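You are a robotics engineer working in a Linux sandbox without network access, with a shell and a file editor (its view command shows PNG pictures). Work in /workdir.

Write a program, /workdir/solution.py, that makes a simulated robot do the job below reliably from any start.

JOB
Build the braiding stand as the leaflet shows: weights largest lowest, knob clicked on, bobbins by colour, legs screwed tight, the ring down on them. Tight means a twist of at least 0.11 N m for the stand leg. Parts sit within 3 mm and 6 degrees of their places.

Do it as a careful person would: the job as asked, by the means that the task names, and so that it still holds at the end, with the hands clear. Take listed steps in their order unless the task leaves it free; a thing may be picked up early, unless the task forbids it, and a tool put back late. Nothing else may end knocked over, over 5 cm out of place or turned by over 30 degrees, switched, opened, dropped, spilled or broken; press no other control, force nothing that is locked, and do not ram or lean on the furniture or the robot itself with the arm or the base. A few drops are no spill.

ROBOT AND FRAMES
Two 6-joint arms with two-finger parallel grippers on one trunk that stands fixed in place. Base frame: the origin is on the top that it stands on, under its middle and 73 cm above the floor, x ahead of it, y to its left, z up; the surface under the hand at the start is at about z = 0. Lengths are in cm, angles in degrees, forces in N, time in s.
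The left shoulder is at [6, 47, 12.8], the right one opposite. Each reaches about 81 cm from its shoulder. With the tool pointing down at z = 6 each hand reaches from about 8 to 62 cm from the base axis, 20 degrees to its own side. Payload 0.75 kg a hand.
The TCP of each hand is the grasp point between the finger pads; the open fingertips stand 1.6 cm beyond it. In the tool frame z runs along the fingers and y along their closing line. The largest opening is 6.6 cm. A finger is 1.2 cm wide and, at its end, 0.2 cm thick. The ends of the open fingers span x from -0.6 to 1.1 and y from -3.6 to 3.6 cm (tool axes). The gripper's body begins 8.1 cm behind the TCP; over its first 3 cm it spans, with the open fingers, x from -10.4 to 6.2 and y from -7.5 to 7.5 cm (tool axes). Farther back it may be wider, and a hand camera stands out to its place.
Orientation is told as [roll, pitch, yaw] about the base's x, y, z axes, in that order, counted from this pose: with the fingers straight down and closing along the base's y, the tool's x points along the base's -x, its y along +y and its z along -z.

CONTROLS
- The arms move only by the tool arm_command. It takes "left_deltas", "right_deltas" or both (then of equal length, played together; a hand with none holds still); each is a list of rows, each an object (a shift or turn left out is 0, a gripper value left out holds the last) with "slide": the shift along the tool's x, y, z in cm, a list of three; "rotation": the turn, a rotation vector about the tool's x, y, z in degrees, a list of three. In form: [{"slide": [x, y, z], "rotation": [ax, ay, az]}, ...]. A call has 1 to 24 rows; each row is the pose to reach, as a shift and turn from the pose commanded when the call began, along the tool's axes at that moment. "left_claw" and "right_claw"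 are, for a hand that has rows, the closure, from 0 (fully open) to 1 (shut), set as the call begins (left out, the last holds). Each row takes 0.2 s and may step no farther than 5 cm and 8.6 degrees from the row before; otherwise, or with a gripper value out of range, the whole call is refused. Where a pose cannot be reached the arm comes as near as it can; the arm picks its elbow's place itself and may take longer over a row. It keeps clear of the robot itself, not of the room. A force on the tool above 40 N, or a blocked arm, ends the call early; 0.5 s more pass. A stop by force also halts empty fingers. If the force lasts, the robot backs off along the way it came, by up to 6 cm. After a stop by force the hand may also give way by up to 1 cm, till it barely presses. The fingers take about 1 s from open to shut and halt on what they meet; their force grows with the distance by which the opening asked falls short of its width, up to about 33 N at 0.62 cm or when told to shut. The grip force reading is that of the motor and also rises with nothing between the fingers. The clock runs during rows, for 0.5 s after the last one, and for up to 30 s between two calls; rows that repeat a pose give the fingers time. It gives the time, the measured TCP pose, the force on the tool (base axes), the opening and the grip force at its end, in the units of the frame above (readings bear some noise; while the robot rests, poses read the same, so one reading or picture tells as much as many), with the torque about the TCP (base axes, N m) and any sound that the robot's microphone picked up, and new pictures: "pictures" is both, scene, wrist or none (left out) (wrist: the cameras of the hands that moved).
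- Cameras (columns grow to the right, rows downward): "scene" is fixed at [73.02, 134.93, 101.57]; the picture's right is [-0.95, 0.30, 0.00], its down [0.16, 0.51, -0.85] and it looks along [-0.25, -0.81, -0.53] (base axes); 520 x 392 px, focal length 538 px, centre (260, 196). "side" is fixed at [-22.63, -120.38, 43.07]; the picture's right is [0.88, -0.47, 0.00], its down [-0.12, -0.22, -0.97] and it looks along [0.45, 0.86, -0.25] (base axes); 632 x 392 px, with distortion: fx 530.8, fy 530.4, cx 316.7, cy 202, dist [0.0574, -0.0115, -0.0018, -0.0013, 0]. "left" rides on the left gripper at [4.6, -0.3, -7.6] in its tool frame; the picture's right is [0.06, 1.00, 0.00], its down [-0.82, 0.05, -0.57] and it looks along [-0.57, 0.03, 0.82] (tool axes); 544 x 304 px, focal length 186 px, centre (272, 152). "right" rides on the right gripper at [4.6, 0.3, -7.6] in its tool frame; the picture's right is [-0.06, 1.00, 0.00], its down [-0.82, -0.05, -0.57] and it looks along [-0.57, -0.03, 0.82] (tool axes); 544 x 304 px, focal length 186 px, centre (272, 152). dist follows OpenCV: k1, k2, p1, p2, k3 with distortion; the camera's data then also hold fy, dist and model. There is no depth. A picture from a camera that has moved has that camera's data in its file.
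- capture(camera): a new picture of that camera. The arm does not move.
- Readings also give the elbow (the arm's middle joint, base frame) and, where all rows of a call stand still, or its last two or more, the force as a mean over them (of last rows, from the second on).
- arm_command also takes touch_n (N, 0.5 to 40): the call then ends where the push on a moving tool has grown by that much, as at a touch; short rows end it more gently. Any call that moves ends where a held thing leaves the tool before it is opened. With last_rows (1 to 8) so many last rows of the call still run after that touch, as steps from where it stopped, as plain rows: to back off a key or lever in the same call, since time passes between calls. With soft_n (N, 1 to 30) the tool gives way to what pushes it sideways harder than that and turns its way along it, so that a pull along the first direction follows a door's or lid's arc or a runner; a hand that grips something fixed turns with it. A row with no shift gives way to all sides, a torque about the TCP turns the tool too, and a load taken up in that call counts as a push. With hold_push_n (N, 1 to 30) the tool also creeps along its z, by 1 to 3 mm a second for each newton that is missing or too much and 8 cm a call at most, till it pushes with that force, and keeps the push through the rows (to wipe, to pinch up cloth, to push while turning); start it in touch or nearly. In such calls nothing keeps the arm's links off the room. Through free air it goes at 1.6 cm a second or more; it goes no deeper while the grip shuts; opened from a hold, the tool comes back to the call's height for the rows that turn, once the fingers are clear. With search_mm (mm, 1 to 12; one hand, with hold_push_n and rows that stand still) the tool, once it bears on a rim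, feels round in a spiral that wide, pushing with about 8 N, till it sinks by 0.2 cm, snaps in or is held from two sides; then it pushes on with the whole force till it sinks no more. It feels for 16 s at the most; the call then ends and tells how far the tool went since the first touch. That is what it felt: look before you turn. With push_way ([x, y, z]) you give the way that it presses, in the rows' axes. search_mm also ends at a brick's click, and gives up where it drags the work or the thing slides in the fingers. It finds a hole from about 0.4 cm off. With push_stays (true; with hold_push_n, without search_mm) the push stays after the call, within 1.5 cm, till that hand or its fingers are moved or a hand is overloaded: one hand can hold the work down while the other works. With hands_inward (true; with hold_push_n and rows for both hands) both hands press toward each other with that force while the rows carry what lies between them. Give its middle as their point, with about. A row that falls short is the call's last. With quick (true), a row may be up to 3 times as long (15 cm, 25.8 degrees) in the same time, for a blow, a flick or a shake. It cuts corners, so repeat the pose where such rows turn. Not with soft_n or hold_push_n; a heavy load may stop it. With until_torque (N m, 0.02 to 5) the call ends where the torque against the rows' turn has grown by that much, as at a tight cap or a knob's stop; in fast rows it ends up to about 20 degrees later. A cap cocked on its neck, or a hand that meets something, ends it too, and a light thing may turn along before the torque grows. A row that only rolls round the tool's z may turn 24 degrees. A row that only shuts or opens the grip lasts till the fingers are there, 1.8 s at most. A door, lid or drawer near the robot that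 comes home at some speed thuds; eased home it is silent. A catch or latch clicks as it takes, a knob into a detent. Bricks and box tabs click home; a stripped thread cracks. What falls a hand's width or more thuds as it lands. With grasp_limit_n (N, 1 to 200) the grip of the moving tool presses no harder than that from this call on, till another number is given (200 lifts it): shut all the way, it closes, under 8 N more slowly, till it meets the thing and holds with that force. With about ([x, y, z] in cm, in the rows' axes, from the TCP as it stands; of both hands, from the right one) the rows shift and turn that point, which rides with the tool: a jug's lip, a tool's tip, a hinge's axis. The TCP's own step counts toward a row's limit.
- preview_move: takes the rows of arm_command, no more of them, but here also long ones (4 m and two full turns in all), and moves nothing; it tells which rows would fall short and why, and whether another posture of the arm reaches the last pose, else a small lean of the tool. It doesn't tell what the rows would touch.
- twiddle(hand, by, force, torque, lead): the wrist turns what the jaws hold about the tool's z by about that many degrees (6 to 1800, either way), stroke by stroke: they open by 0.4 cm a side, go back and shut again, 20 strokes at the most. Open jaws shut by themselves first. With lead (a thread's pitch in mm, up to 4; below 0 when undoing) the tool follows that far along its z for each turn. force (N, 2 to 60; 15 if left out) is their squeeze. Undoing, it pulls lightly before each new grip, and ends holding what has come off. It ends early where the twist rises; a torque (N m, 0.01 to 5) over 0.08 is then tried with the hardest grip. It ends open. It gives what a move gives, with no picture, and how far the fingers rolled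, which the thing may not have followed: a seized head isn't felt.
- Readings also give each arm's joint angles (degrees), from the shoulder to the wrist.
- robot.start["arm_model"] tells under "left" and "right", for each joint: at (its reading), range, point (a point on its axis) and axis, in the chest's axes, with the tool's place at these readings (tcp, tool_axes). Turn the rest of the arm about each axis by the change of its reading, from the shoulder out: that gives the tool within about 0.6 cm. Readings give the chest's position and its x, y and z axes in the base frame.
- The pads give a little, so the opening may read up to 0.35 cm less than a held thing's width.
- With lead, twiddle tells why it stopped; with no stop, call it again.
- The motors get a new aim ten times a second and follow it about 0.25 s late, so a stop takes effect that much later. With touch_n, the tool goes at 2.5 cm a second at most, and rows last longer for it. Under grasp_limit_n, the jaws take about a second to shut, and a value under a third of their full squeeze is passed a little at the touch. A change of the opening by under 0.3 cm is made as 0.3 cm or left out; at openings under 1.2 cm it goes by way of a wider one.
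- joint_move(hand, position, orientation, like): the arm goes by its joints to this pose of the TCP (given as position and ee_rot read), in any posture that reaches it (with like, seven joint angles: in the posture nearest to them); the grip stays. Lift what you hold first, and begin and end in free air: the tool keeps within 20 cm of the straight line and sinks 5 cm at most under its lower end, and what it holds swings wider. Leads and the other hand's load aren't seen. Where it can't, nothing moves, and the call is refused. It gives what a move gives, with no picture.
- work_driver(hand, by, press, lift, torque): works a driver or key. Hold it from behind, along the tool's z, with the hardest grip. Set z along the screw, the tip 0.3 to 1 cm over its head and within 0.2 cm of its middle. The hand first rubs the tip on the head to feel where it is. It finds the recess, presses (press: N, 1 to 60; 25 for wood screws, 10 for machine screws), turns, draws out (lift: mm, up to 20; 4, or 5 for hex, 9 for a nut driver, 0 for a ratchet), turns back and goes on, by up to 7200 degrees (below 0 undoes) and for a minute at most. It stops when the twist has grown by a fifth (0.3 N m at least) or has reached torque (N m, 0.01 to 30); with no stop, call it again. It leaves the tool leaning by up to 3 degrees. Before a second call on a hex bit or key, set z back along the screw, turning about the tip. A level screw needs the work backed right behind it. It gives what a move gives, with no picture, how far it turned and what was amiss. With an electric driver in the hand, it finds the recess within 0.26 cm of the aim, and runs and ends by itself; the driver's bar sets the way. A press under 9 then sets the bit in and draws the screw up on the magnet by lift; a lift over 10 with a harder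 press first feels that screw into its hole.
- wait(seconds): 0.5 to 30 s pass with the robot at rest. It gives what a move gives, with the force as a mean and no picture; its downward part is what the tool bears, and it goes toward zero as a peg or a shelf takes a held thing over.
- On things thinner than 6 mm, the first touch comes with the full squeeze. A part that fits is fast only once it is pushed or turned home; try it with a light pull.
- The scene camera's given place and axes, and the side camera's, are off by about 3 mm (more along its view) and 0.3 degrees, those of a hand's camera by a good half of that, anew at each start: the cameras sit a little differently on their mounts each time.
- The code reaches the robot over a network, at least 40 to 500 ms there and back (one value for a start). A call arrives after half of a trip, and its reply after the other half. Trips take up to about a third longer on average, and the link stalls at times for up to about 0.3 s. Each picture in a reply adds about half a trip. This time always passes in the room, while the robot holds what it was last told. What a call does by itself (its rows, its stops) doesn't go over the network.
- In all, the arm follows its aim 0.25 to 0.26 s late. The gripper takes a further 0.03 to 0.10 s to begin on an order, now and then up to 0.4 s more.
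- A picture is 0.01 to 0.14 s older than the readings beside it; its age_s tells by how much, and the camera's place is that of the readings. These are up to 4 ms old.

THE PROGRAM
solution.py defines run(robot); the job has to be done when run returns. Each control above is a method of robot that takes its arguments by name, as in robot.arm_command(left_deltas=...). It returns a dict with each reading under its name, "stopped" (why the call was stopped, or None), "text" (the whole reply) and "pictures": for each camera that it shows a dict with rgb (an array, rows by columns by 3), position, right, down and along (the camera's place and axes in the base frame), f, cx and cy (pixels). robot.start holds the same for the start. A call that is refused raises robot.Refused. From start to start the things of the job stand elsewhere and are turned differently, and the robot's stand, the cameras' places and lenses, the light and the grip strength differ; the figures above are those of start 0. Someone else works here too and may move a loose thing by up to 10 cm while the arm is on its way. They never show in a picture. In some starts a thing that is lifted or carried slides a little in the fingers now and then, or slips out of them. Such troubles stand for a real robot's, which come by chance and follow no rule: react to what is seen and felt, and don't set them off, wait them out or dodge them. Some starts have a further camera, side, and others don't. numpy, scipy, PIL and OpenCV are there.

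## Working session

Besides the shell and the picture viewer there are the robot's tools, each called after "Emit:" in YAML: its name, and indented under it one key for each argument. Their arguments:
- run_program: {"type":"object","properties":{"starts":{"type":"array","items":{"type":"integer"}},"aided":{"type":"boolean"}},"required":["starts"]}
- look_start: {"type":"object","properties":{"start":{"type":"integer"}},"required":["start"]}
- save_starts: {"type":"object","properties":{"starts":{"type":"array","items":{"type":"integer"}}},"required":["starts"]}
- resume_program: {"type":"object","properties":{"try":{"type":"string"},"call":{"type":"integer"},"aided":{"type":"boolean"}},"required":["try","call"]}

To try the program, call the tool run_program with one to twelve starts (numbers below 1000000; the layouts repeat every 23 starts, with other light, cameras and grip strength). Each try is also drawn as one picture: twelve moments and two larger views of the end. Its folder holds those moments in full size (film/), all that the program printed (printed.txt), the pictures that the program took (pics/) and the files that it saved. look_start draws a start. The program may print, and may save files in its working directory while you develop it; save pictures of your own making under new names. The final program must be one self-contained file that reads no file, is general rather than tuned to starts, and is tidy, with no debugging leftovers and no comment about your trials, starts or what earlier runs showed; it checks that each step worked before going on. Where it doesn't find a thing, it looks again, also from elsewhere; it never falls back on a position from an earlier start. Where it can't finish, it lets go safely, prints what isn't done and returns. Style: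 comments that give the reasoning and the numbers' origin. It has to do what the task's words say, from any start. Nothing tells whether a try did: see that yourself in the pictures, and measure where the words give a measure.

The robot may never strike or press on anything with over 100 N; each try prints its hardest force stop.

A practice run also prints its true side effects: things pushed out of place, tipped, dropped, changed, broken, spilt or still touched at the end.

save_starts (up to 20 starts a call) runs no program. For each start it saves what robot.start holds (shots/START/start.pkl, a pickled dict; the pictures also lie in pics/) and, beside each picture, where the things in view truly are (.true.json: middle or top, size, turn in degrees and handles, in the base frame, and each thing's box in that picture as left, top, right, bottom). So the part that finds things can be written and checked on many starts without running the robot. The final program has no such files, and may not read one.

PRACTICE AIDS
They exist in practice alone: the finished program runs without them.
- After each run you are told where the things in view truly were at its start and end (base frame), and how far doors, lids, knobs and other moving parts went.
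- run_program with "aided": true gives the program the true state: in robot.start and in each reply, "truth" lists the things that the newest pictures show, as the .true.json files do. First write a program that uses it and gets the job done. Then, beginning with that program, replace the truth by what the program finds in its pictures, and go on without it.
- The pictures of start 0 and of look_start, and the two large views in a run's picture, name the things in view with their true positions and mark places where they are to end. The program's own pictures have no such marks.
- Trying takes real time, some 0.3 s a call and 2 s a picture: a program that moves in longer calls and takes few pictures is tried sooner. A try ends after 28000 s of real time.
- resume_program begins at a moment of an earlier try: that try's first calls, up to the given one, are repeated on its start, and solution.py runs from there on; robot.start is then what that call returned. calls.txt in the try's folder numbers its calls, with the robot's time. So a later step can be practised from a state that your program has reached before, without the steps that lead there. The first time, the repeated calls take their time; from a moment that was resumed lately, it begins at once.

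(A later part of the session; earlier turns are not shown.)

```bash
cd /workdir && wc -l src/*.py && cat src/i_build.py
```

```text
   110 src/a_head.py
   282 src/b_arm.py
   286 src/c_vision.py
   107 src/d_base.py
   140 src/e_parts.py
   306 src/f_find.py
   167 src/g_plan.py
   301 src/h_bench.py
   510 src/i_build.py
  2209 total
# ---------------------------------------------------------------- building

class Builder(Bench):
    """Carries out the leaflet's steps, and checks each."""

    # ---- taking a part

    def look_closely(self, view, part):
        """The part as a close view shows it, or None. Whatever else lies there is noted instead."""
        kind, fits, views = part.kind, [], [view, *part.views]
        self.loose.remove(part)
        if kind is RING:
            rise, tilt = (.5, 1.5) if tilt_of(part.frame) > 2 else (.2, .2)
            spread = spread_of((1, 1, rise), (tilt, tilt, 4))
            fits.append((kind, view.fit_placed(kind.pieces, part.frame, spread, (12, 8, 5, 3, 2, 2))))
        elif part.stands:
            fits.append((kind, fit_standing(view, kind, part.place, .45 if kind is LEG else .25)))
        # From afar a toppled knob looks much like a standing one.
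        if kind is KNOB or not (part.stands or kind is RING):
            fits.append((kind, self.fit_loose(views, kind, part.place, [part.frame])))
        tried = []
        for other, place in suspects(view) if kind not in (LEG, RING) else ():
            near = norm((place - part.place)[:2])
            fresh = not any(other is k and norm(place - p) < .6 for k, p in tried)
            if fresh and (near < 2.5 and other in self.missing or other is kind and near < 12):
                tried.append((other, place))
                fits.append((other, fit_standing(view, other, place, .25)))
        found = []
        for other, fit in sorted((item for item in fits if item[1]), key=lambda item: -item[1].merit()):
            seen = Part(other, other.settled(fit.frame), 1 + fit.share(), views)
            log('  close', other.name, '%.2f' % fit.share(), fit.count, seen.place, '%.0f' % tilt_of(seen.frame))  #D
            # Weights and knob have look-alikes in the other kit, so they must fit better.
            enough = .75 if other in WEIGHTS and seen.stands else .66 if other is KNOB and seen.stands else .5
            plausible = other.agreement(fit) > enough and has_its_colour(view, other, seen.frame)
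            if plausible and not any(map(seen.overlaps, found)):
                self.note(seen)
                found.append(seen)
        shot(view, 'pre', *[(inverse(view.camera) @ p.frame, p.kind.pieces) for p in found])  #D
        return min((p for p in found if p.kind is kind), key=lambda p: norm(p.place - part.place), default=None)

    def take(self, part, move):
        """Picks a part up as planned; returns False if it does not lie as the plan had it."""
        arm, kind, tool = move.arm, part.kind, move.source @ move.hold
        over = part.top + 3 + TIP - tool[2, 3]
        self.travel(arm, raised(tool, over + 2 * self.refutations(part)))
        arm.grip(OPEN)
        seen = self.look_closely(arm.look(), part)
        if seen is None:
            self.refute(part)
            return False
        frame = kind.alike(seen.frame, move.source)
        change, tool = difference(frame @ move.hold, tool), frame @ move.hold
        if norm(change[:3]) > 1.2 or norm(change[3:]) > 15:
            return False
        arm.grip(kind.opening)
        arm.tour(plumb_line(arm, tool, np.linspace(over - 1, .7, 4)), 2.)
        pinch = np.array([0, 0, 1.])
        arm.poise(tool, pinch, .5, .12)
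        arm.sink(pinch, carry(tool, pinch)[2] + .15)
        arm.relax()
        # The fingers centre the part and square it with their faces; along these it stays as it is.
        offset = difference(inverse(arm.tool()) @ frame, inverse(move.hold))
        held = displaced(inverse(move.hold), offset * [1, 0, 1, 0, 1, kind is RING])
        arm.grip(0)
        self.loose.remove(seen)
        log(' grip %.2f' % arm.width, difference(held, inverse(move.hold)))  #D
        give = .8 if kind in BOBBINS.values() else .45      # the pads give by 0.35 cm, and so does thread
        if not -give < arm.width - kind.width < .25:
            self.refute(seen)
            arm.grip(kind.opening)
            arm.tour(plumb_line(arm, arm.tool(), np.linspace(0, over, 5)[1:]), 2.)
            return False
        arm.load, arm.held, self.refound = kind, held, False
        arm.tour(plumb_line(arm, arm.tool(), (1, 2, 3, 4)), 1.5, free=False)
        return True

    def measure_hold(self, view):
        """Fits the held part in a view: it can slide and swing between the pads, but not across them."""
        def attempt(start, slide, swing, handicap, reaches=(6, 4, 3, 2, 2)):
            spread = lever @ spread_of((slide, .08, slide), (1, swing, 4 if kind is RING else .01), axes) @ lever.T
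            fit = view.fit(kind.in_hand, guess, spread, reaches, view.fingers, start)
            # The larger the change and the fewer the edge points, the better it has to fit.
            change = difference(fit.frame, guess)
            surprise = handicap + .1 * change @ np.linalg.solve(spread, change)
            return kind.agreement(fit) - surprise / np.sqrt(len(fit.good) + 1), fit

        arm = view.arm
        kind, back = arm.load, inverse(arm.lens())
        guess, axes = back @ arm.held, back[:3, :3]
        lever = np.eye(6)       # it swings about where it is pinched
        lever[:3, 3:] = np.radians(np.cross(np.eye(3), guess[:3, 3] - carry(back, UP * (kind.height < 3)))).T
        fits = [attempt(displaced(guess, lever @ np.r_[axes @ (x, 0, z), axes @ (0, angle, 0)]), slide, swing, handicap)
                for slide, swing, handicap in ((.25, 3, 0), (.6, 12, .8))
                for x, angle, z in box((0, -slide, slide), (0, -swing, swing), (0, -slide, slide))]
        frame = max(fits, key=lambda item: item[0])[1].frame
        if kind is RING:    # it turns by a few degrees as the fingers shut, which only its small holes show
            fits += [attempt(frame @ pose(axes=rot_z(angle)), .6, 3, 0) for angle in (-6, -4, -2, 2, 4, 6)]
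        if kind is LEG:     # its head is so near the camera that a fit only finds it from within 0.2 cm
            fits += [attempt(frame @ pose(.3 * k * UP), 1, 12, 1, (14, 9, 6, 4, 3, 2)) for k in range(-6, 7)]
        fit = max(fits, key=lambda item: item[0])[1]
        log('  load %.2f %d' % (fit.share(), fit.count), difference(arm.lens() @ fit.frame, arm.held), arm.width)  #D
        if kind.agreement(fit) > .45:
            arm.held = arm.lens() @ fit.frame

    def look_at_load(self, arm):
        """Measures how the part now sits in the fingers, and tells whether the base is in its place."""
        view = arm.look()
        if arm.has_lost_load():
            raise Failure(f'the {arm.load.name} has left the fingers')
        self.measure_hold(view)
        view.hide(arm.load, arm.tool() @ arm.held, 5)
        shot(view, 'load', (inverse(arm.lens()) @ arm.held, arm.load.pieces), (self.calibration.seen_from(view, self.calibration.state), base_pieces(self.seated)))  #D
        return self.calibration.observe(view, base_pieces(self.seated))

    @staticmethod
    def tool_for(arm, frame):
        """The tool's pose that brings the held part to a frame."""
        return frame @ inverse(arm.held)

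    def set_down_costs(self, arm, frames, rise):
        return set_down_costs(arm, arm.load, inverse(arm.held), frames, rise, self.obstacles())

    def let_go(self, arm):
        """Opens without pressing on anything, and rises clear of the part."""
        part = Part(arm.load, arm.tool() @ arm.held, 1)
        arm.relax()
        arm.load = None
        arm.grip(part.kind.opening)
        over = part.top + 1.5 - carry(arm.tool(), FINGERTIPS)[2]
        arm.tour(plumb_line(arm, arm.tool(), np.linspace(0, over, 5)[1:]), 2.)

    # ---- putting it on the table

    def free_places(self, kind, cost, count):
        """The cheapest places, 5 cm apart, that have room on the table for a part and the fingers."""
        places, chosen = grid(0, (8, 50), (-40, 40), 2.).reshape(-1, 3), []
        roomy = clearance(places, self.obstacles()) > max(kind.radius, kind.height / 2) + 2.2
        for at in sorted(places[roomy], key=cost):
            if len(chosen) < count and all(norm(at - other) > 5 for other in chosen):
                chosen.append(at)
        return chosen

    def put_down(self, arm, places):
        """Stands the held part on the one of these places that suits the hand best."""
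        kind = arm.load
        for rise in (3, .6):        # a look in between tells how it sits in the fingers by now
            frames = [frame for at in places for frame in set_downs(kind, inverse(arm.held), pose(at))]
            costs = self.set_down_costs(arm, frames, 1)
            if costs.min(initial=np.inf) > BLOCKED:
                raise Failure(f'there is no room to put the {kind.name} down')
            costs += [norm(turn_of((self.tool_for(arm, frame) @ inverse(arm.tool()))[:3, :3])) / 30 for frame in frames]
            frame, places = frames[costs.argmin()], [places[costs.argmin() // len(YAWS)]]
            self.travel(arm, self.tool_for(arm, raised(frame, rise)))
            self.look_at_load(arm)
        arm.sink(arm.held[:3, 3], -.5)
        frame = arm.tool() @ arm.held
        upright = pose(frame[:3, 3] * (1, 1, 0), rot_z(bearing(frame[:, 0])))
        self.note(Part(kind, kind.settled(frame) if kind.stays_lying(inverse(arm.held)) else upright, 1))
        self.let_go(arm)

    def set_aside(self, arm):
        """Stands what the hand holds on the table nearby, well within its reach."""
        def cost(place):
            return norm(place - here) + 3 * max(0, norm(place - arm.shoulder) - 50)

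        here = arm.tool()[:3, 3]
        if arm.load:
            self.put_down(arm, self.free_places(arm.load, cost, 8))

    def relay(self, part, target, rise):
        """The best Move to a place on the table from which a second one leads on, costed with both."""
        def span(place):
            return max(50, *(norm((place - arm.shoulder)[:2]) for arm in self.arms)) + .05 * norm(place - part.place)

        best, obstacles = Move(), self.obstacles(part)
        # Either both arms reach the place, or it is close by and only serves to stand the part up.
        for place in (self.free_places(part.kind, span, 4)
                      + self.free_places(part.kind, lambda at: norm(at - part.place), 1 if part.stands else 4)):
            first = best_move(self.arms, part.kind, part.frame, pose(place), 1, obstacles)
            if first.cost + 3 < best.cost:
                first.cost += 3 + best_move(self.arms, part.kind, pose(place), target, rise, obstacles).cost
                best = min(best, first, key=lambda move: move.cost)
        return best

    # ---- putting it on its peg

    def better_twist(self, arm, frame, rise):
        """A part that has swung in the fingers needs another lean of the hand, maybe from another side."""
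        twists = YAWS[::6 if arm.load is RING else 1]
        costs = self.set_down_costs(arm, [frame @ pose(axes=rot_z(twist)) for twist in twists], rise)
        log('  stance %.1f best %.1f' % (costs[0], costs.min()))  #D
        if costs.min() > BLOCKED:
            raise Failure(f'the {arm.load.name} sits askew in the fingers')
        return twists[costs.argmin()] if costs[0] > costs.min() + 4 else 0

    def foot_from(self, arm, seat):
        """Where the held part's foot is, counted from a seat in the base's frame."""
        return carry(inverse(self.base) @ arm.tool(), arm.held[:3, 3]) - seat

    def thread(self, arm, seat, top, yaw):
        """Lowers the held part over its peg; `seat` is in the base's frame, `top` the peg's height.

        The base stands loose and would be dragged along by a part that feels around on the peg.
        So the part comes straight down, and if it lands on the peg it lifts and tries anew where
        the hole is most likely to be, given the places at which it was not.
        """
        def frame(height, aside=(0, 0)):
            return self.base @ pose((*seat[:2] + aside, height), rot_z(yaw))

        # The pictures place part and peg to about 0.1 cm, and the chamfers catch about 0.13 cm.
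        spots = grid(0, (-.48, .5), (-.48, .5), .04).reshape(-1, 3)[:, :2]
        belief = 1 / (1 + (norm(spots, axis=1) / .2) ** 2) ** 3
        catch = np.exp(-(cdist(spots, spots) / .16) ** 2)
        kind, gap = arm.load, None
        for _ in range(14):
            twist = self.better_twist(arm, frame(seat[2]), top + .8 - seat[2])
            if twist or gap is None:
                yaw, gap = yaw + twist, 2
                self.travel(arm, self.tool_for(arm, frame(top + gap)))
            elif gap == 2:
                gap = .8
                arm.straight(self.tool_for(arm, frame(top + gap)))
            else:
                foot, aside = arm.held[:3, 3], spots[np.argmax(catch @ belief)]
                arm.poise(self.tool_for(arm, frame(top, aside)), foot, .6, .05)
                arm.nudge(top - .1 - arm.slopes_at(foot)[0][2])
                tried = [self.foot_from(arm, seat)[:2]]
                log(' peck', aside, tried[0])  #D
                if arm.sink(foot, top - .7):
                    return
                log(' missed', self.foot_from(arm, seat))  #D
                tried.append(self.foot_from(arm, seat)[:2])     # pressing slides it by about 0.1 cm
                belief *= 1 - .85 * np.exp(-(cdist(spots, tried).min(1) / .14) ** 4)
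                self.calibration.loosen(.03)
                arm.nudge(top + gap - arm.slopes_at(foot)[0][2])
            # A poor view from close by cannot overrule a fresh one from above. The ring hides the
            # base; it goes by the view that was taken just before it was lifted.
            if not self.look_at_load(arm) and gap < 2 and not self.refound and kind is not RING:
                raise Failure('the base is not where it was')
        raise Failure(f'the {kind.name} does not go onto its peg')

    def mount(self, arm, seat, top, yaw):
        """Threads the held part on, lowers it to its seat and lets go once a picture shows it there."""
        kind, arm.heard = arm.load, ''
        self.thread(arm, seat, top, yaw)
        # A leg rests on its thread, 0.4 cm up, till it is screwed down.
        foot, rest = arm.held[:3, 3], seat[2] + (.4 if kind is LEG else 0)
        if arm.slopes_at(foot)[0][2] > rest + 1:
            frame = arm.tool() @ arm.held
            frame[:3, 3] = carry(self.base, (*seat[:2], rest + .3))
            arm.straight(self.tool_for(arm, frame), .8, free=False)
        arm.sink(foot, rest + (-.3 if kind in (KNOB, LEG, RING) else .15))
        self.calibration.loosen(.2)
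        if kind is KNOB:
            arm.press(32)
        else:
            arm.relax()
            self.look_at_load(arm)
            miss = self.foot_from(arm, (*seat[:2], rest))
            log(' seat', miss, arm.heard)  #D
            # The ring is pressed home later; weights and bobbins fit loosely and slide down by themselves.
            if norm(miss[:2]) > .5 or miss[2] > {LEG: .55, RING: .9}.get(kind, 1.2):
                raise Failure(f'the {kind.name} does not reach its seat')
        self.seated.append((kind, seat))
        self.let_go(arm)

    def push(self, place, width, force):
        """Presses on a place with the fingertips so far apart; tells how far above it they stayed."""
        arm = self.working
        axes = tool_axes(bearing(place - arm.shoulder))
        tool = within_reach(arm, pose(place - TIP * axes[:, 2], axes), FINGERTIPS)
        self.travel(arm, raised(tool, 3))
        arm.grip(width)
        arm.straight(raised(tool, 1.2))
        arm.poise(tool, FINGERTIPS, 1, .1)
        arm.sink(FINGERTIPS, place[2] - 1)
        arm.press(force)
        height = carry(arm.tool(), box((-.6, .6), (0,), (TIP,)))[:, 2].min()
        arm.relax()
        arm.tour(plumb_line(arm, arm.tool(), (1, 2, 3)), 2.)
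        self.calibration.loosen(.2)
        log(' push %.2f' % (height - place[2]), arm.heard)  #D
        return height - place[2]

    def click_knob(self):
        """A weak grip slides on the knob before the catch takes; then the shut fingertips press it."""
        if 'snap' not in self.working.heard:
            kind, seat = self.seated[-1]
            self.push(carry(self.base, seat + kind.height * UP), 0, 32)
        if 'snap' not in self.working.heard:
            raise Failure('the knob was not heard to click')

    def settle_ring(self):
        """Presses on both sides of the bore: where the ring's middle is down, all of it is."""
        kind, seat = self.seated[-1]
        if self.push(carry(self.base, seat + kind.height * UP), OPEN, 14) > .3:
            raise Failure('the ring does not go down on the legs')

    # ---- from the table to the seat

    def plan(self, parts, seat, top):
        """The easiest of these parts, a Move for it, and whether that ends at the seat or on the table."""
        target, rise = self.base @ pose(seat), top + .8 - seat[2]
        part, move = min(((part, best_move(self.arms, part.kind, part.frame, target, rise, self.obstacles(part)))
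                          for part in parts), key=lambda pair: pair[1].cost)
        # A leg topples easily, so it is stood on the table only if nothing else helps.
        relay = self.relay(part, target, rise) if move.cost > (BLOCKED if part.kind is LEG else 7) else move
        log(' move %.1f relay %.1f' % (move.cost, relay.cost), part.place, '%.0f' % tilt_of(part.frame))  #D
        return (part, move, True) if move.cost <= relay.cost else (part, relay, False)

    def choose(self, kind, seat, top):
        """Plans for the surest part of this kind in reach, and looks harder and harder if there is none."""
        def rank(part):     # what has fallen may lie in the way of its twin
            return self.credit(part) + .2 * (self.credit(part) > .6 and not part.stands)

        while True:
            astray = kind in self.leads and len(self.sure_parts(kind)) < self.missing.count(kind)
            parts = [part for part in self.loose if part.kind is kind and self.credit(part) > .58 - .05 * self.effort]
            while parts and (self.effort or not astray):
                best = [part for part in parts if rank(part) > max(map(rank, parts)) - .08]
                part, move, direct = self.plan(best, seat, top)
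                if move.cost < BLOCKED * (1 + part.stands + self.effort / 3):       # the obstacles are drawn large
                    return part, move, direct
                parts.remove(part)
                part.worth = min(part.worth, .6)    # so the next search tells anew how it lies
            if self.effort == 4:
                raise GivenUp(f'the {kind.name} was not found within reach')
            self.search_for(kind, self.leads.get(kind), self.effort)
            self.effort += 1

    def install(self, kind, seat, top):
        """Finds a part of this kind and mounts it, by way of the table where no one arm reaches both."""
        seat, count, trouble = np.array(seat, float), len(self.seated), f'the {kind.name} could not be picked up'
        self.effort = misses = 0
        log('INSTALL', kind.name, seat)  #D
        for _ in range(14):
            try:
                if misses > 1:      # a fresh grip may do better
                    self.set_aside(self.working)
                if not self.working.load:
                    misses, (part, move, direct) = 0, self.choose(kind, seat, top)
                    log('  %s lean %.0f' % (move.arm.side, 180 - tilt_of(move.hold)), move.arm.readings_for(move.source @ move.hold), move.arm.readings_for(move.target @ move.hold))  #D
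                    if kind is RING and direct:
                        self.look_at_stand(move.arm, move.target @ move.hold)
                    if not self.take(part, move):
                        continue
                    self.effort = 0
                if direct:
                    self.mount(move.arm, seat, top, bearing((inverse(self.base) @ move.target)[:, 0]))
                else:
                    self.put_down(move.arm, [kind.middle(move.target) * (1, 1, 0)])
            except Failure as failure:
                trouble, misses = str(failure), misses + 1
                if self.recover(trouble) and self.has_landed(kind, seat):
                    self.seated.append((kind, seat))
            if len(self.seated) > count:
                return
        raise GivenUp(trouble)

    def has_landed(self, kind, seat):
        """Whether a part that has slipped out near its peg has slid down onto its seat."""
        arm, frame, views = self.working, self.base @ pose(seat), []
        if norm((self.leads[kind] - frame[:3, 3])[:2]) < 4:
            aims = [(*frame[:2, 3], bearing(frame[:3, 3] - arm.shoulder) + twist) for twist in (0, 60)]
            with suppress(Failure):
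                views = self.views_of(arm, aims, seat[2] + kind.height + 15)
        if not views:
            return False
        fit = fit_through(views, kind.pieces, frame, spread_of((.1, .1, .3), 1))
        log('  landed %.2f' % fit.share(), difference(fit.frame, frame))  #D
        return worth_of(kind, fit) > .65 and norm(difference(fit.frame, frame)[:3]) < .6

    def look_at_stand(self, arm, tool):
        """Calibrates an arm on the base from just over a pose, so that it can go there blind."""
        for height in (4, 8, 12):
            self.travel(arm, raised(tool, height))
            arm.grip(OPEN)
            if self.calibration.observe(arm.look(), base_pieces(self.seated)):
                return
        raise Failure('the base is not where it was')

    def recover(self, trouble):
        """Lifts the working hand clear after a mishap and finds the base anew; True if it lost its load."""
        print('Mishap:', trouble)
        arm = self.working
        lost = arm.load and arm.has_lost_load()
        if lost:
            self.leads[arm.load], arm.load = carry(arm.tool(), arm.held[:3, 3]), None
        elif not arm.aim_known:
            self.margin = min(self.margin + .5, 2)
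        with suppress(Failure):
            if not arm.load:
                arm.grip(arm.width + 1.6)
            arm.tour(plumb_line(arm, arm.tool(), (2, 4, 6, 8)), 1.5, free=False)
            if arm.load is not RING:        # which would hide it
                self.find_base(arm, 2)
                self.refound = True
        return lost

    # ---- screwing a leg tight

    def screw(self, at):
        """Screws a leg down by upright strokes of the tool's roll; False if no leg stands there."""
        def upright(arm):
            """The grip's pose: so low that the rail clears the legs' tops by 2 cm, which spares reach."""
            place = carry(self.base, (*at, 11.5))
            return pose(place, tool_axes(bearing(place - arm.shoulder) + 150))

        def twist():
            arm.send([arm.aim + 2.5 * roll, arm.aim + 5 * roll])
            return abs(np.dot(arm.reply[arm.side + '_torque'], arm.tool()[:3, 2]))

        arm, roll = min(self.arms, key=lambda arm: strain(arm, upright(arm))), np.eye(6)[5]
        log('TIGHTEN', arm.side, arm.readings_for(upright(arm)))  #D
        self.travel(arm, raised(upright(arm), 8.5))
        arm.grip(4.6)
        arm.tour(plumb_line(arm, upright(arm), (6, 4, 2, .3)), 2.)
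        # Tight is 0.11 N m, and the wrist's own friction adds 0.03 to the reading. The first stop has
        # to show more, since it may have come while the twist was only beginning to rise.
        enough = .17
        for _ in range(9):      # the thread has 3.2 turns, a stroke 0.8
            arm.renew_aim()
            self.calibration.observe(arm.look(), base_pieces(self.seated))
            arm.poise(upright(arm), np.zeros(3), 0, .08)
            arm.grip(0)
            if arm.width < LEG.width / 2:
                self.recover('the leg does not stand on its stud')
                return False
            if abs(arm.width - LEG.width) > .5:
                raise Failure('the leg sits askew in the fingers')
            arm.send([arm.aim + 290 * roll], until_torque=.09)
            log('  stroke', bool(arm.reply['stopped']), arm.q, carry(inverse(self.base) @ arm.tool(), np.zeros(3)) - (*at, 0), arm.width)  #D
            # The reading scatters by 0.04 N m, so take the mean of four. The pads slip at about
            # 0.2 N m, which keeps the thread from being stripped.
            reached = np.mean([twist() for _ in range(4)]) if arm.reply['stopped'] else 0
            if reached: log('   twist %.3f' % reached, arm.heard)  #D
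            arm.relax()
            arm.grip(3.8)
            self.calibration.loosen(.15)
            if reached >= enough:
                arm.tour(plumb_line(arm, arm.tool(), (2, 4, 6, 8.5)), 2.)
                return True
            enough = .14 if reached else enough
            arm.send([arm.aim + (-150 - arm.q[5]) * roll])
        raise Failure('a leg does not get tight')

    def fix_leg(self, at):
        """Stands a leg on a stud and screws it tight; one that has toppled off is fetched again."""
        for _ in range(3):
            self.install(LEG, (*at, BOARD_TOP), STUD_TOP)
            if self.persist(self.screw, at):
                return
            self.leads[LEG] = carry(self.base, self.seated.pop()[1])
        raise GivenUp('a leg does not stay on its stud')

    def persist(self, step, *arguments):
        """Tries a step up to three times."""
        for _ in range(3):
            try:
                return step(*arguments)
            except Failure as failure:
                trouble = str(failure)
                self.recover(trouble)
        raise GivenUp(trouble)

    # ---- the leaflet

    def farthest_first(self, places, arm):
        return sorted(places, key=lambda at: -norm(carry(self.base, (*at, 0)) - arm.shoulder))

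    def check(self, step, *arguments):
        """Persists at a step whose failure is reported, but is no reason to leave the rest undone."""
        try:
            self.persist(step, *arguments)
        except GivenUp as trouble:
            print('Not done:', trouble)

    def build(self):
        self.persist(self.explore)
        height = BOARD_TOP
        for kind in WEIGHTS + [KNOB]:
            if 'w' in SKIP: break  #D
            self.install(kind, (0, 0, height), ROD_TOP)
            height += kind.height
        self.check(self.click_knob)
        for colour, kind in BOBBINS.items():
            if 'b' in SKIP: break  #D
            pins = [at for at, wanted in zip(PINS, PIN_COLOURS) if wanted == colour]
            for at in self.farthest_first(pins, self.right):
                self.install(kind, (*at, BOARD_TOP), PIN_TOP)
        if 'l' in SKIP: return  #D
        # The far legs come first, while no others stand in the way of the leaning hand.
        for at in self.farthest_first(STUDS, self.left):
            self.fix_leg(at)
        self.install(RING, (0, 0, BOARD_TOP + LEG_SHOULDER), BOARD_TOP + LEG.height)
        self.check(self.settle_ring)


def run(robot):
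    builder = Builder(robot)
    try:
        builder.build()
    except Exception as trouble:        # whatever it is, the hands still have to let go and withdraw
        log(traceback.format_exc())  #D
        print('Not done:', trouble)
        print('Not mounted:', ', '.join(kind.name for kind in builder.missing) or 'nothing')
    for arm in sorted(builder.arms, key=lambda arm: arm is not builder.working):
        for step in (builder.set_aside, builder.park):
            with suppress(robot.Refused):
                builder.check(step, arm)
```

```bash
cd /workdir && cat src/g_plan.py && cat tools/final.sh tools/mk.sh tools/ed.py
```

```text
# ---------------------------------------------------------------- keeping clear and in reach

# Obstacles are upright cylinders (x, y, radius, top). These are the robot's own post and the arms' feet,
# with the room that it keeps around them according to preview_move.
ROBOT = ([(-1, 0, 6.5, 11), (-6, 0, 5, 99)]
         + [(5.8, y, radius, top) for y in (-47, 47) for radius, top in ((11, 8.8), (9.5, 12.3), (6.5, 18))])
FINGERTIPS = np.array([0, 0, TIP])
YAWS = np.arange(0, 360, 15)
BLOCKED = 22        # the cost at which the hand would begin to press on an obstacle; see `crowding`


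def hand_points(width):
    """Points on the hand's outside in the tool's frame, from its data sheet and its own pictures."""
    finger = []
    for z in np.linspace(TIP, -7, 9):
        root = min(1, (TIP - z) / 5.9)
        finger.append(box(np.array([-1, 0, 1]) * (.6 + 2.2 * root), width / 2 + np.array([0, .2 + 2.4 * root]), (z,)))
    finger = np.vstack(finger)
    rail = box((-2.2, 2.2), np.linspace(-7.5, 7.5, 11), (-7.5,))
    camera = box((4.2, 6.2), (-1, 1), (-7.6,))
    housing = box((-11, -9, -7, -5), (-2.3, 0, 2.3), (-8.3, -12.5))
    return np.vstack([finger, finger * [1, -1, 1], rail, camera, housing, lathe([(3.5, -13), (3.5, -20)], sides=8)])


def crowding(tool, points, obstacles):
    """A cost that begins 2 cm from an obstacle and grows steeply under 0.5 cm."""
    at = carry(tool, points)
    near = obstacles[(norm(obstacles[:, :2] - tool[:2, 3], axis=1) < obstacles[:, 2] + 20)
                     & (obstacles[:, 3] > at[:, 2].min() - 2)]
    gaps = np.maximum(cdist(at[:, :2], near[:, :2]) - near[:, 2], at[:, 2:] - near[:, 3]).min(0)
    return .5 * (np.maximum(2 - np.sort(gaps)[:3], 0) ** 2).sum() + 30 * max(.5 - gaps.min(initial=1), 0)


def strain(arm, tool):
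    """A cost for postures that work badly: a stretched elbow or a straight wrist magnify all errors."""
    if arm.margin(tool) < 2:
        return np.inf
    q = arm.readings_for(tool)
    return (max(0, 55 - q[2]) / 12) ** 2 + (max(0, 30 - q[4]) / 10) ** 2 + (q[5] / 170) ** 2


def stance_costs(arm, kind, hold, frames, rise, obstacles):
    """For each frame, the cost of holding a part there and of hovering over it."""
    points, costs = hand_points(kind.opening), []
    for frame in frames:
        tool = frame @ hold
        cost = max(strain(arm, raised(tool, rise)), strain(arm, tool))
        if cost == np.inf or carry(tool, points[points[:, 2] < -5])[:, 2].min() < .8:   # its body on the table
            costs.append(np.inf)
        else:       # best is an upright hand, with both fingertips at one height and the camera low
            costs.append(cost + crowding(tool, points, obstacles)
                         + ((180 - tilt_of(tool)) / 20) ** 2 + (tool[2, 1] / .14) ** 2 + 5 * max(0, tool[2, 0]))
    return np.array(costs)


def set_downs(kind, hold, target):
    """For each of YAWS, the frame in which a part so held is let go at an upright target.

    The hand can lean by 52 degrees before its camera nears the table. A part that was taken from its
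    side is then still tipped by up to 25; it rights itself from up to 41.
    """
    tip = turn(max(0, 180 - tilt_of(hold) - 52) * hold[:3, 1])
    if kind.stays_lying(hold):
        tip = TOOL_DOWN @ hold[:3, :3].T
    return [kind.resting(target[:3, 3], target[:3, :3] @ rot_z(yaw) @ tip) for yaw in YAWS]


def set_down_costs(arm, kind, hold, frames, rise, obstacles):
    """Like `stance_costs`; a part that stays lying also has to lie so that the hand can then stand it up."""
    costs = stance_costs(arm, kind, hold, frames, rise, obstacles)
    if kind.stays_lying(hold):
        costs += stance_costs(arm, kind, kind.side_grasps(90)[0], map(kind.settled, frames), 3, obstacles)
    return costs


class Move:
    """A way to carry a part: the arm, the tool's pose in the part's frame, and that frame at both ends."""

    def __init__(self, cost=np.inf, arm=None, hold=None, source=None, target=None):
        self.cost, self.arm, self.hold, self.source, self.target = cost, arm, hold, source, target


def best_move(arms, kind, frame, target, rise, obstacles):
    """The cheapest Move between two frames; `rise` is how far over the target the part must hover."""
    best = Move()
    # Round parts may be turned at will; the ring's holes only line up at each quarter turn.
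    allowed = (YAWS[:, None] - YAWS) % 90 == 0 if kind is RING else True
    for arm, source in product(arms, kind.ends(frame)):
        sources = [source @ pose(axes=rot_z(yaw)) for yaw in YAWS]
        for hold in kind.grasps + kind.side_grasps(tilt_of(source)):
            if target[2, 3] > 0 and 180 - tilt_of(hold) > STEEP:
                continue
            # A part that stays lying still has to be stood up by a further move.
            taking = stance_costs(arm, kind, hold, sources, 3, obstacles) + 14 * kind.stays_lying(hold)
            if taking.min() >= best.cost:
                continue
            targets = set_downs(kind, hold, target)
            leaving = set_down_costs(arm, kind, hold, targets, rise, obstacles)
            costs = np.where(allowed, taking[:, None] + leaving, np.inf)
            i, k = np.unravel_index(costs.argmin(), costs.shape)
            if costs[i, k] < best.cost:
                spin = pose(axes=rot_z(YAWS[i]))
                best = Move(costs[i, k], arm, spin @ hold, source, targets[k] @ spin.T)
    return best


def within_reach(arm, tool, pivot):
    """Tilts a pose toward the shoulder, about a point of the tool, till the arm can reach it."""
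    foot = carry(tool, pivot)
    tilt = pose(foot, turn(-1.5 * np.cross(UP, heading(bearing(foot - arm.shoulder))))) @ pose(-foot)
    for _ in range(35):
        q = arm.readings_for(tool)
        if q[2] > 27 and q[4] < 118:
            break
        tool = tilt @ tool
    return tool


def plumb_line(arm, tool, heights):
    """Joint readings that hold the tool at these heights over a pose, as upright as reach allows."""
    pivot = arm.held[:3, 3] if arm.load else FINGERTIPS
    return [arm.readings_for(within_reach(arm, raised(tool, height), pivot)) for height in heights]


def find_route(arm, goal, obstacles, lift):
    """Joint readings that lead up by at least `lift`, across and down to a goal, clear of obstacles."""
    points = hand_points(arm.width)
    if arm.load:
        points = np.vstack([points, carry(arm.held, arm.load.points)])

    def cost(q):
        return crowding(arm.tool(q), points, obstacles) + 100 * ((q < arm.LOW - 3) | (q > arm.HIGH + 3)).any()

    def column(tool):
        stops = plumb_line(arm, tool, heights)
        return stops, np.cumsum([cost(q) for q in stops]) + .1 * heights

    heights = np.arange(0, 25, 2.)
    (up, up_costs), (down, down_costs) = column(arm.tool()), column(goal)
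    pairs = [(i, k) for i in (0, 1, 2, 3, 5, 7, 9, 12) for k in (0, 1, 2, 3, 5, 7, 9, 12) if heights[i] >= lift]
    least, route = np.inf, None
    for i, k in sorted(pairs, key=lambda pair: up_costs[pair[0]] + down_costs[pair[1]]):
        a, b = up[i], down[k]
        # Straight across in joint space, or with the waist turning first or last.
        for detour, bends in ((0, [a, b]), (1, [a, np.r_[b[0], a[1:]], b]), (1, [a, np.r_[a[0], b[1:]], b])):
            total = up_costs[i] + down_costs[k] + detour
            for first, second in zip(bends, bends[1:]):
                step = difference(arm.chain(second)[0], arm.chain(first)[0])
                count = 3 + int(norm(step[:3]) / 1.5 + abs(second - first)[5] / 10)
                for q in np.linspace(first, second, count)[1:-1]:
                    total += cost(q) if total < least else 0
            if total < least:
                least, route = total, up[1:i + 1] + bends[1:-1] + down[k::-1]
    log('  route %.1f' % least, len(route))  #D
    return route


def gaze(arm, target, distance, yaw):
    """A pose that shows a place in the middle of the strip which the fingers leave free."""
    for lean in range(0, 50, 5):
        axes = tool_axes(yaw, lean)
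        tool = pose(target - distance * axes @ rot_y(-9) @ UP - axes @ arm.lens()[:3, 3], axes)
        if arm.margin(tool) > 5:
            return tool
    return None


#!/bin/bash
# builds the final solution.py: the sources without their debug lines
cd /workdir; cat src/[a-y]_*.py | grep -v '#D$' | python3 -c "
import sys,re
s=sys.stdin.read()
s=re.sub(r'\n{4,}','\n\n\n',s).rstrip()+'\n'
open('solution.py','w').write(s)"
python3 tools/lint.py solution.py; awk 'length>120{n++}END{print n" lines over 120"}' solution.py; wc -l solution.py
#!/bin/bash
# usage: mk.sh [skip letters w b l] [extra files]
cd /workdir; S="$1"; shift; (cat src/[a-y]_*.py exp/dev.py "$@"; echo; echo "SKIP = '$S'") > solution.py; python3 -c "import ast;ast.parse(open('solution.py').read())"
def path(k): 
    import glob; return glob.glob('/workdir/src/%s_*.py'%k)[0]
def sub(k,a,b):
    p=path(k); s=open(p).read(); assert s.count(a)==1,(p,a,s.count(a)); open(p,'w').write(s.replace(a,b))
def between(k,a,b,new):
    p=path(k); s=open(p).read(); assert s.count(a)==1,(p,a,s.count(a)); i=s.index(a); j=s.index(b,i+1) if b else len(s); open(p,'w').write(s[:i]+new+s[j:])
```

```bash
cd /workdir && cat src/a_head.py src/b_arm.py
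```

```text
"""Builds the braiding stand with two soft, friction-bound arms.

Lengths are in cm and angles in degrees. A "pose" is a 4 x 4 matrix.
"""
from contextlib import suppress
from functools import cached_property
from itertools import product

import cv2
import numpy as np
from scipy.spatial.distance import cdist
from scipy.spatial.transform import Rotation

# ---------------------------------------------------------------- geometry

UP = np.array([0., 0., 1.])
TOOL_DOWN = np.diag([-1., 1., -1.])     # the tool's axes at roll = pitch = yaw = 0
norm = np.linalg.norm


def turn(vector):
    """Rotation matrix of a rotation vector."""
    return cv2.Rodrigues(np.radians(np.asarray(vector, float)))[0]


def turn_of(matrix):
    """Rotation vector of a rotation matrix."""
    return Rotation.from_matrix(matrix).as_rotvec(degrees=True)


def rot_y(angle):
    c, s = np.cos(np.radians(angle)), np.sin(np.radians(angle))
    return np.array([[c, 0, s], [0, 1, 0], [-s, 0, c]])


def rot_z(angle):
    c, s = np.cos(np.radians(angle)), np.sin(np.radians(angle))
    return np.array([[c, -s, 0], [s, c, 0], [0, 0, 1]])


def pose(place=(0, 0, 0), axes=np.eye(3)):
    result = np.eye(4)
    result[:3, :3], result[:3, 3] = axes, place
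    return result


def inverse(frame):
    return pose(-frame[:3, :3].T @ frame[:3, 3], frame[:3, :3].T)


def carry(frame, points):
    """Points given in a frame, expressed in that frame's parent."""
    return np.asarray(points, float) @ frame[:3, :3].T + frame[:3, 3]


def displaced(frame, change):
    """The frame shifted by change[:3] and turned about its own origin by change[3:]."""
    return pose(frame[:3, 3] + change[:3], turn(change[3:]) @ frame[:3, :3])


def difference(frame, reference):
    """The change that `displaced` needs to get from reference to frame."""
    return np.r_[frame[:3, 3] - reference[:3, 3], turn_of(frame[:3, :3] @ reference[:3, :3].T)]


def raised(frame, height):
    return pose(frame[:3, 3] + height * UP, frame[:3, :3])


def tool_axes(yaw, lean=0.):
    """Fingers down, closing line level, the tips leaning toward `yaw` by `lean`."""
    return rot_z(yaw) @ rot_y(-lean) @ TOOL_DOWN


def bearing(vector):
    return np.degrees(np.arctan2(vector[1], vector[0]))


def tilt_of(frame):
    """The angle between a frame's z axis and the upright."""
    return np.degrees(np.arccos(np.clip(frame[2, 2], -1, 1)))


def heading(angle):
    return rot_z(angle)[:, 0]


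def wrap(angle, period=360.):
    return (angle + period / 2) % period - period / 2


def lathe(profile, at=(0, 0, 0), sides=40):
    """Corners of an upright solid of revolution with the given (radius, height) profile."""
    angles = np.arange(sides) * 2 * np.pi / sides
    return np.vstack([np.c_[r * np.cos(angles), r * np.sin(angles), np.full(sides, z)]
                      for r, z in profile]) + at


def box(xs, ys, zs):
    return np.array([[x, y, z] for x in xs for y in ys for z in zs], float)


class Failure(Exception):
    """A step did not work, and may be tried again; the message says which."""


class GivenUp(Exception):
    """A step did not work in all its tries."""


# ---------------------------------------------------------------- the arm

class Arm:
    """Kinematics and friction-aware motion of one arm.

    Joint vectors are (waist, shoulder, elbow, forearm roll, wrist pitch, tool roll) as the motors
    read them. The hand truly lies elsewhere; `errors` holds what Calibration has learnt of that.
    """

    LOW = np.array([-170, -100, 19, -100, 12, -168])    # inside the joint ranges, and clear of the
    HIGH = np.array([170, 67, 165, 100, 122, 168])      # stretched elbow and the straight wrist
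    # Half the band in which an aim can move without its joint following, from slow ramps.
    FRICTION = np.array([.14, .75, .42, .17, .28, .08])

    def __init__(self, robot, side):
        self.robot, self.side = robot, side
        self.mirror = np.array([1, 1, 1, 1, 1, 1] if side == 'right' else [-1, 1, 1, -1, 1, -1])
        model = robot.start['arm_model'][side]
        points = np.array(model['point'])
        self.shoulder = points[1] + robot.start['chest position']
        upper = points[3] - points[1]
        self.upper = norm(upper)
        self.forearm = norm(points[5] - points[3])
        self.hand = norm(model['tcp'] - points[5])
        # The elbow is offset, so the upper arm leans by this much at a shoulder reading of zero.
        outward = heading(model['at'][0] * self.mirror[0])
        self.crook = np.degrees(np.arctan2(upper @ outward, upper[2])) - model['at'][1]
        self.errors = np.zeros(15)
        self.heard = ''
        self.read(robot.start)
        self.mount = inverse(self.read_pose) @ camera_pose(robot.start['pictures'][side])
        self.aim = self.q.copy()
        self.aim_known = True
        self.middle = np.zeros(6)           # of each joint's friction band, as aim minus reading
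        self.middle_doubt = np.full(6, .3)  # its variance
        self.load = self.held = None        # the kind of part in the fingers, and its pose in the tool

    def chain(self, q):
        """The tool's pose for these joint angles, and its derivative by them."""
        waist = rot_z(q[0])
        forearm = waist @ rot_y(q[1] + q[2])
        rolled = forearm @ rot_z(q[3])
        axes = rolled @ rot_y(q[4]) @ rot_z(q[5])
        elbow = self.shoulder + self.upper * (waist @ rot_y(q[1] + self.crook))[:, 2]
        wrist = elbow + self.forearm * forearm[:, 2]
        tcp = wrist + self.hand * axes[:, 2]
        spin = np.array([UP, waist[:, 1], waist[:, 1], forearm[:, 2], rolled[:, 1], axes[:, 2]])
        lever = tcp - np.array([self.shoulder, self.shoulder, elbow, wrist, wrist, wrist])
        return pose(tcp, axes), np.vstack([np.radians(np.cross(spin, lever)).T, spin.T])

    def angles(self, tool):
        """Elbow-up joint angles for a pose; beyond reach, those of the stretched arm."""
        span = tool[:3, 3] - self.hand * tool[:3, 2] - self.shoulder
        a, b = self.upper, self.forearm
        bend = np.arccos(np.clip((span @ span - a * a - b * b) / (2 * a * b), -1, 1))
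        lean = (np.arctan2(norm(span[:2]), span[2])
                - np.arctan2(b * np.sin(bend), a + b * np.cos(bend)))
        q = [bearing(span), np.degrees(lean) - self.crook, np.degrees(bend) + self.crook]
        rest = (rot_z(q[0]) @ rot_y(q[1] + q[2])).T @ tool[:3, :3]
        return np.array(q + [bearing(rest[:, 2]), np.degrees(np.arccos(np.clip(rest[2, 2], -1, 1))),
                             bearing([-rest[2, 0], rest[2, 1]])])

    def joint_errors(self, q, errors):
        """True minus read joint angles: an offset each, and sag that grows with the lever."""
        lever = -self.chain(q)[1][2]
        return errors[:6] + lever * np.array([0, errors[6], errors[7], 0, errors[8], 0])

    def tool(self, q=None, errors=None):
        """Where the tool truly is at these readings."""
        q = self.q if q is None else q
        errors = self.errors if errors is None else errors
        return self.chain(q + self.joint_errors(q, errors))[0]

    def lens(self, errors=None):
        """The camera's true pose in the tool's frame."""
        return displaced(self.mount, (self.errors if errors is None else errors)[9:])

    def readings_for(self, tool):
        """The readings at which the tool truly has this pose."""
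        q = self.angles(tool)
        return q - self.joint_errors(q, self.errors)

    def margin(self, tool):
        """Degrees left to the nearest joint limit at this pose; below zero it is out of reach."""
        q = self.readings_for(tool)
        return min((q - self.LOW).min(), (self.HIGH - q).min())

    def refined(self, q, read_pose):
        """Joint readings (rounded to 0.1 degree) sharpened by a finer reading of the pose."""
        at, jacobian = self.chain(q)
        weight = 1 / np.array([.012, .012, .012, .04, .04, .04])
        rows = np.vstack([jacobian * weight[:, None], np.eye(6) / .04])
        wanted = np.r_[difference(read_pose, at) * weight, np.zeros(6)]
        return q + np.linalg.lstsq(rows, wanted, rcond=None)[0]

    def read(self, reply):
        side = self.side
        axes = Rotation.from_euler('xyz', reply[side + '_ee_rot'], degrees=True).as_matrix()
        self.read_pose = pose(reply[side + '_position'], axes @ TOOL_DOWN)
        joints = np.delete(reply[side + '_joint angles'], 2) * self.mirror
        self.q = self.refined(joints, self.read_pose)
        self.width = reply[side + '_grip_width']
        self.force = np.array(reply[side + '_contact_force'])
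        self.heard += str(reply.get('heard') or '')
        self.reply = reply

    def rows_between(self, before, aim):
        """A row may step 5 cm and 8.6 degrees, or 24 degrees if it only rolls."""
        step, joints = difference(self.chain(aim)[0], self.chain(before)[0]), abs(aim - before)
        if norm(step[:3]) < 4.8 and joints.max() < 23 and (norm(step[3:]) < 8.3 or not joints[:5].any()):
            return [aim]
        half = (before + aim) / 2
        return self.rows_between(before, half) + self.rows_between(half, aim)

    def send(self, aims, **options):
        """Plays a list of joint aims in as many rows and calls as that takes."""
        rows = [row for before, aim in zip([self.aim] + aims, aims) for row in self.rows_between(before, aim)]
        while rows:
            # Rotation vectors are ambiguous at half a turn, so a call stays under that.
            count = max(1, sum(abs(row[5] - self.aim[5]) < 170 for row in rows[:24]))
            batch, rows = rows[:count], rows[count:]
            back = inverse(self.chain(self.aim)[0])
            steps = [back @ self.chain(q)[0] for q in batch]
            deltas = [{'slide': s[:3, 3].round(4).tolist(), 'rotation': turn_of(s[:3, :3]).round(4).tolist()}
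                      for s in steps]
            self.read(self.robot.arm_command(**{self.side + '_deltas': deltas}, **options))
            self.aim = batch[-1].copy()
            if 'out of reach' in self.reply['text']:
                self.aim, self.aim_known = self.q + self.middle, False
                raise Failure(f'the {self.side} arm fell short of a pose')
            if self.reply['stopped']:       # the robot then takes the measured pose as its aim
                self.aim, self.aim_known = self.q.copy(), False
                if 'until_torque' in options:
                    return
                raise Failure(f"the {self.side} arm was stopped: {self.reply['stopped']}")

    def follow(self, path, free=True):
        """Moves through a list of joint readings; `free` says that nothing is in touch.

        Each aim leads its reading by the friction in the direction of travel, so all joints set
        off together and the tool keeps to the path. Joints that stay rest mid-band.
        """
        start, aims = self.q.copy(), []
        way = np.zeros(6)
        for before, q in zip([start] + path[:-1], path):
            way = np.where(abs(q - before) > .02, np.sign(q - before), way)
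            aims.append(q + self.middle + way * self.FRICTION)
        self.send(aims)
        # The arm's weight shifts the bands as it moves, by about a degree in 50 cm.
        self.middle_doubt += (.02 * norm(self.chain(self.q)[0][:3, 3] - self.chain(start)[0][:3, 3])) ** 2
        if free:
            self.learn_bands(way, abs(self.q - start) > .2)

    def learn_bands(self, way, moved):
        """Where a joint came to rest in free air tells where its friction band now lies."""
        self.middle_doubt += .07 ** 2
        # The motors' aim scatters by about 0.07 cm at the tool, which is much for a stretched elbow.
        scatter = .07 * norm(np.linalg.pinv(self.chain(self.q)[1])[:, :3], axis=1)
        gain = moved * self.middle_doubt / (self.middle_doubt + .12 ** 2 + scatter ** 2)
        self.middle += gain * (self.aim - self.q - way * self.FRICTION - self.middle)
        self.middle_doubt *= 1 - gain

    def relax(self):
        """Takes the push off whatever the tool touches."""
        self.send([self.q + self.middle] * 2)

    def renew_aim(self):
        """After a stop the robot's aim is known only roughly; joint_move gives it an exact one."""
        if not self.aim_known:
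            self.aim = self.q + self.middle
            at = self.chain(self.aim)[0]
            angles = Rotation.from_matrix(at[:3, :3] @ TOOL_DOWN).as_euler('xyz', degrees=True)
            with suppress(self.robot.Refused):
                self.read(self.robot.joint_move(hand=self.side, position=at[:3, 3].tolist(),
                                                orientation=angles.tolist(),
                                                like=self.reply[self.side + '_joint angles']))
                self.aim_known = True

    def tour(self, stops, pace=3.5, free=True):
        """Moves through joint readings at up to `pace` cm a row, easing in and out."""
        fine = np.vstack([np.linspace(a, b, 6, endpoint=False) for a, b in zip([self.q] + stops, stops)]
                         + stops[-1:])
        poses = [self.chain(q)[0] for q in fine]
        steps = np.array([difference(b, a) for a, b in zip(poses, poses[1:])])
        rows = np.maximum(norm(steps[:, :3], axis=1) / pace, norm(steps[:, 3:], axis=1) / 7.5)
        rows = np.r_[0, np.cumsum(rows + 1e-6)]
        count = int(rows[-1] * np.pi / 2) + 1       # the easing's peak speed is pi / 2 of its mean
        times = rows[-1] * (1 - np.cos(np.pi * np.arange(1, count + 1) / count)) / 2
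        self.follow(list(np.array([np.interp(times, rows, joint) for joint in fine.T]).T), free)

    def straight(self, goal, pace=2., free=True):
        start = self.tool()
        change = difference(goal, start)
        self.tour([self.readings_for(displaced(start, change * t)) for t in (.25, .5, .75, 1)], pace, free)

    def slopes_at(self, point):
        """Where a point of the tool is, and how it and the tool's yaw change with each joint."""
        tool, jacobian = self.tool(), self.chain(self.q + self.joint_errors(self.q, self.errors))[1]
        swing = np.radians(np.cross(jacobian[3:].T, tool[:3, :3] @ point)).T
        return carry(tool, point), np.vstack([jacobian[:3] + swing, jacobian[5]])

    def nudge(self, rise, free=False):
        """Raises or lowers the tool by the shoulder alone: the other joints stick, so it cannot stray."""
        change = rise / self.chain(self.q)[1][2, 1]
        way, start, aim = np.sign(change), self.q[1], self.aim.copy()
        edge = self.q[1] + self.middle[1] + way * self.FRICTION[1]
        aim[1] = way * max(way * edge, way * aim[1]) + change
        self.send(list(np.linspace(self.aim, aim, 3 + int(abs(aim[1] - self.aim[1]) / .4))[1:]))
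        if free and abs(self.q[1] - start) > .2:
            self.learn_bands(way, np.eye(6)[1])

    def dither(self, change):
        """Shakes the wrist's three joints to rest at changed readings.

        From rest these joints stick and then jump by half a degree. A dying shake lands within
        0.15 degrees instead, and mid-band, where they stay put while the shoulder moves.
        """
        wrist = np.array([0, 0, 0, 1, 1, .5])
        waist, middle = self.q[0], self.q + np.r_[0, 0, 0, change] + self.middle
        self.send([middle + wrist * swing for swing in (1.2, 1.2, -.9, -.9, .6, .6, -.35, -.35, 0)])
        # The waist should have stayed; if it crept along, its aim lay beyond its band.
        crept = np.sign(self.q[0] - waist) * (abs(self.q[0] - waist) > .08)
        self.middle_doubt[0] += (self.q[0] - waist) ** 2
        self.learn_bands(crept * np.eye(6)[0], np.array([abs(crept), 0, 1, 1, 1, 1]))

    def poise(self, goal, point, gap, slack):
        """Hovers `gap` over a goal, so that a nudge down lands a point of the tool within `slack`."""
        target, shaken, coarse = carry(goal, point), False, 0
        for round_ in range(14):
            here, slopes = self.slopes_at(point)
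            over = here[2] - target[2]
            miss = (target - here + slopes[:3, 1] / slopes[2, 1] * over)[:2]
            log('   poise %.2f %.2f' % (norm(miss), over))  #D
            if max(norm(miss), norm(difference(goal, self.tool())[3:5]) / 8) > .4 + .1 * coarse:
                self.follow([self.readings_for(goal) + np.eye(6)[1] * gap / slopes[2, 1]])
                shaken, coarse = False, coarse + 1
            elif not -.3 < over - gap < .4:
                self.nudge(gap - over, free=True)
            elif norm(miss) > slack + .012 * round_ or not shaken:
                yaw = difference(goal, self.tool())[5]
                self.dither(np.linalg.solve(slopes[[0, 1, 3], 3:], [*miss, yaw]).clip(-4, 4))
                shaken = True
            else:
                return

    def sink(self, point, height):
        """Nudges down till a point of the tool is under a height or bears on something.

        Two nudges without headway press with about 10 N; a part slides in the fingers at 20 N.
        """
        level, stalls = self.slopes_at(point)[0][2], 0
        while level > height and stalls < 2:
            self.nudge(-.3)
            before, level = level, self.slopes_at(point)[0][2]
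            stalls = 2 if self.force[2] > 20 else stalls + 1 if before - level < .07 else 0
            log('   sink %.2f F %.0f' % (level, self.force[2]))  #D
        return level <= height

    def press(self, force):
        """Presses harder, some 4 N a nudge, till a catch snaps or the force is reached."""
        with suppress(Failure):     # the robot's own stop at 40 N may end it too
            for _ in range(8):
                if 'snap' not in self.heard and self.force[2] < force:
                    self.nudge(-.3)
                    log('   press', self.tool()[2, 3], self.force, self.heard)  #D

    def grip(self, width):
        """Opens or shuts to a width; zero squeezes with the full force."""
        width = min(width, OPEN)
        if abs(self.width - width) > .15 or width == 0:
            rows = 3 + int(abs(self.width - width) * .8)
            self.send([self.aim] * rows, **{self.side + '_claw': 1 - width / OPEN})

    def has_lost_load(self):
        return self.width < self.load.width - .9 or 'left the tool' in str(self.reply['stopped'])

    def look(self):
        picture = self.robot.capture(camera=self.side)['pictures'][self.side]
        self.q = self.refined(self.q, camera_pose(picture) @ inverse(self.mount))
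        return View(picture, self)
```

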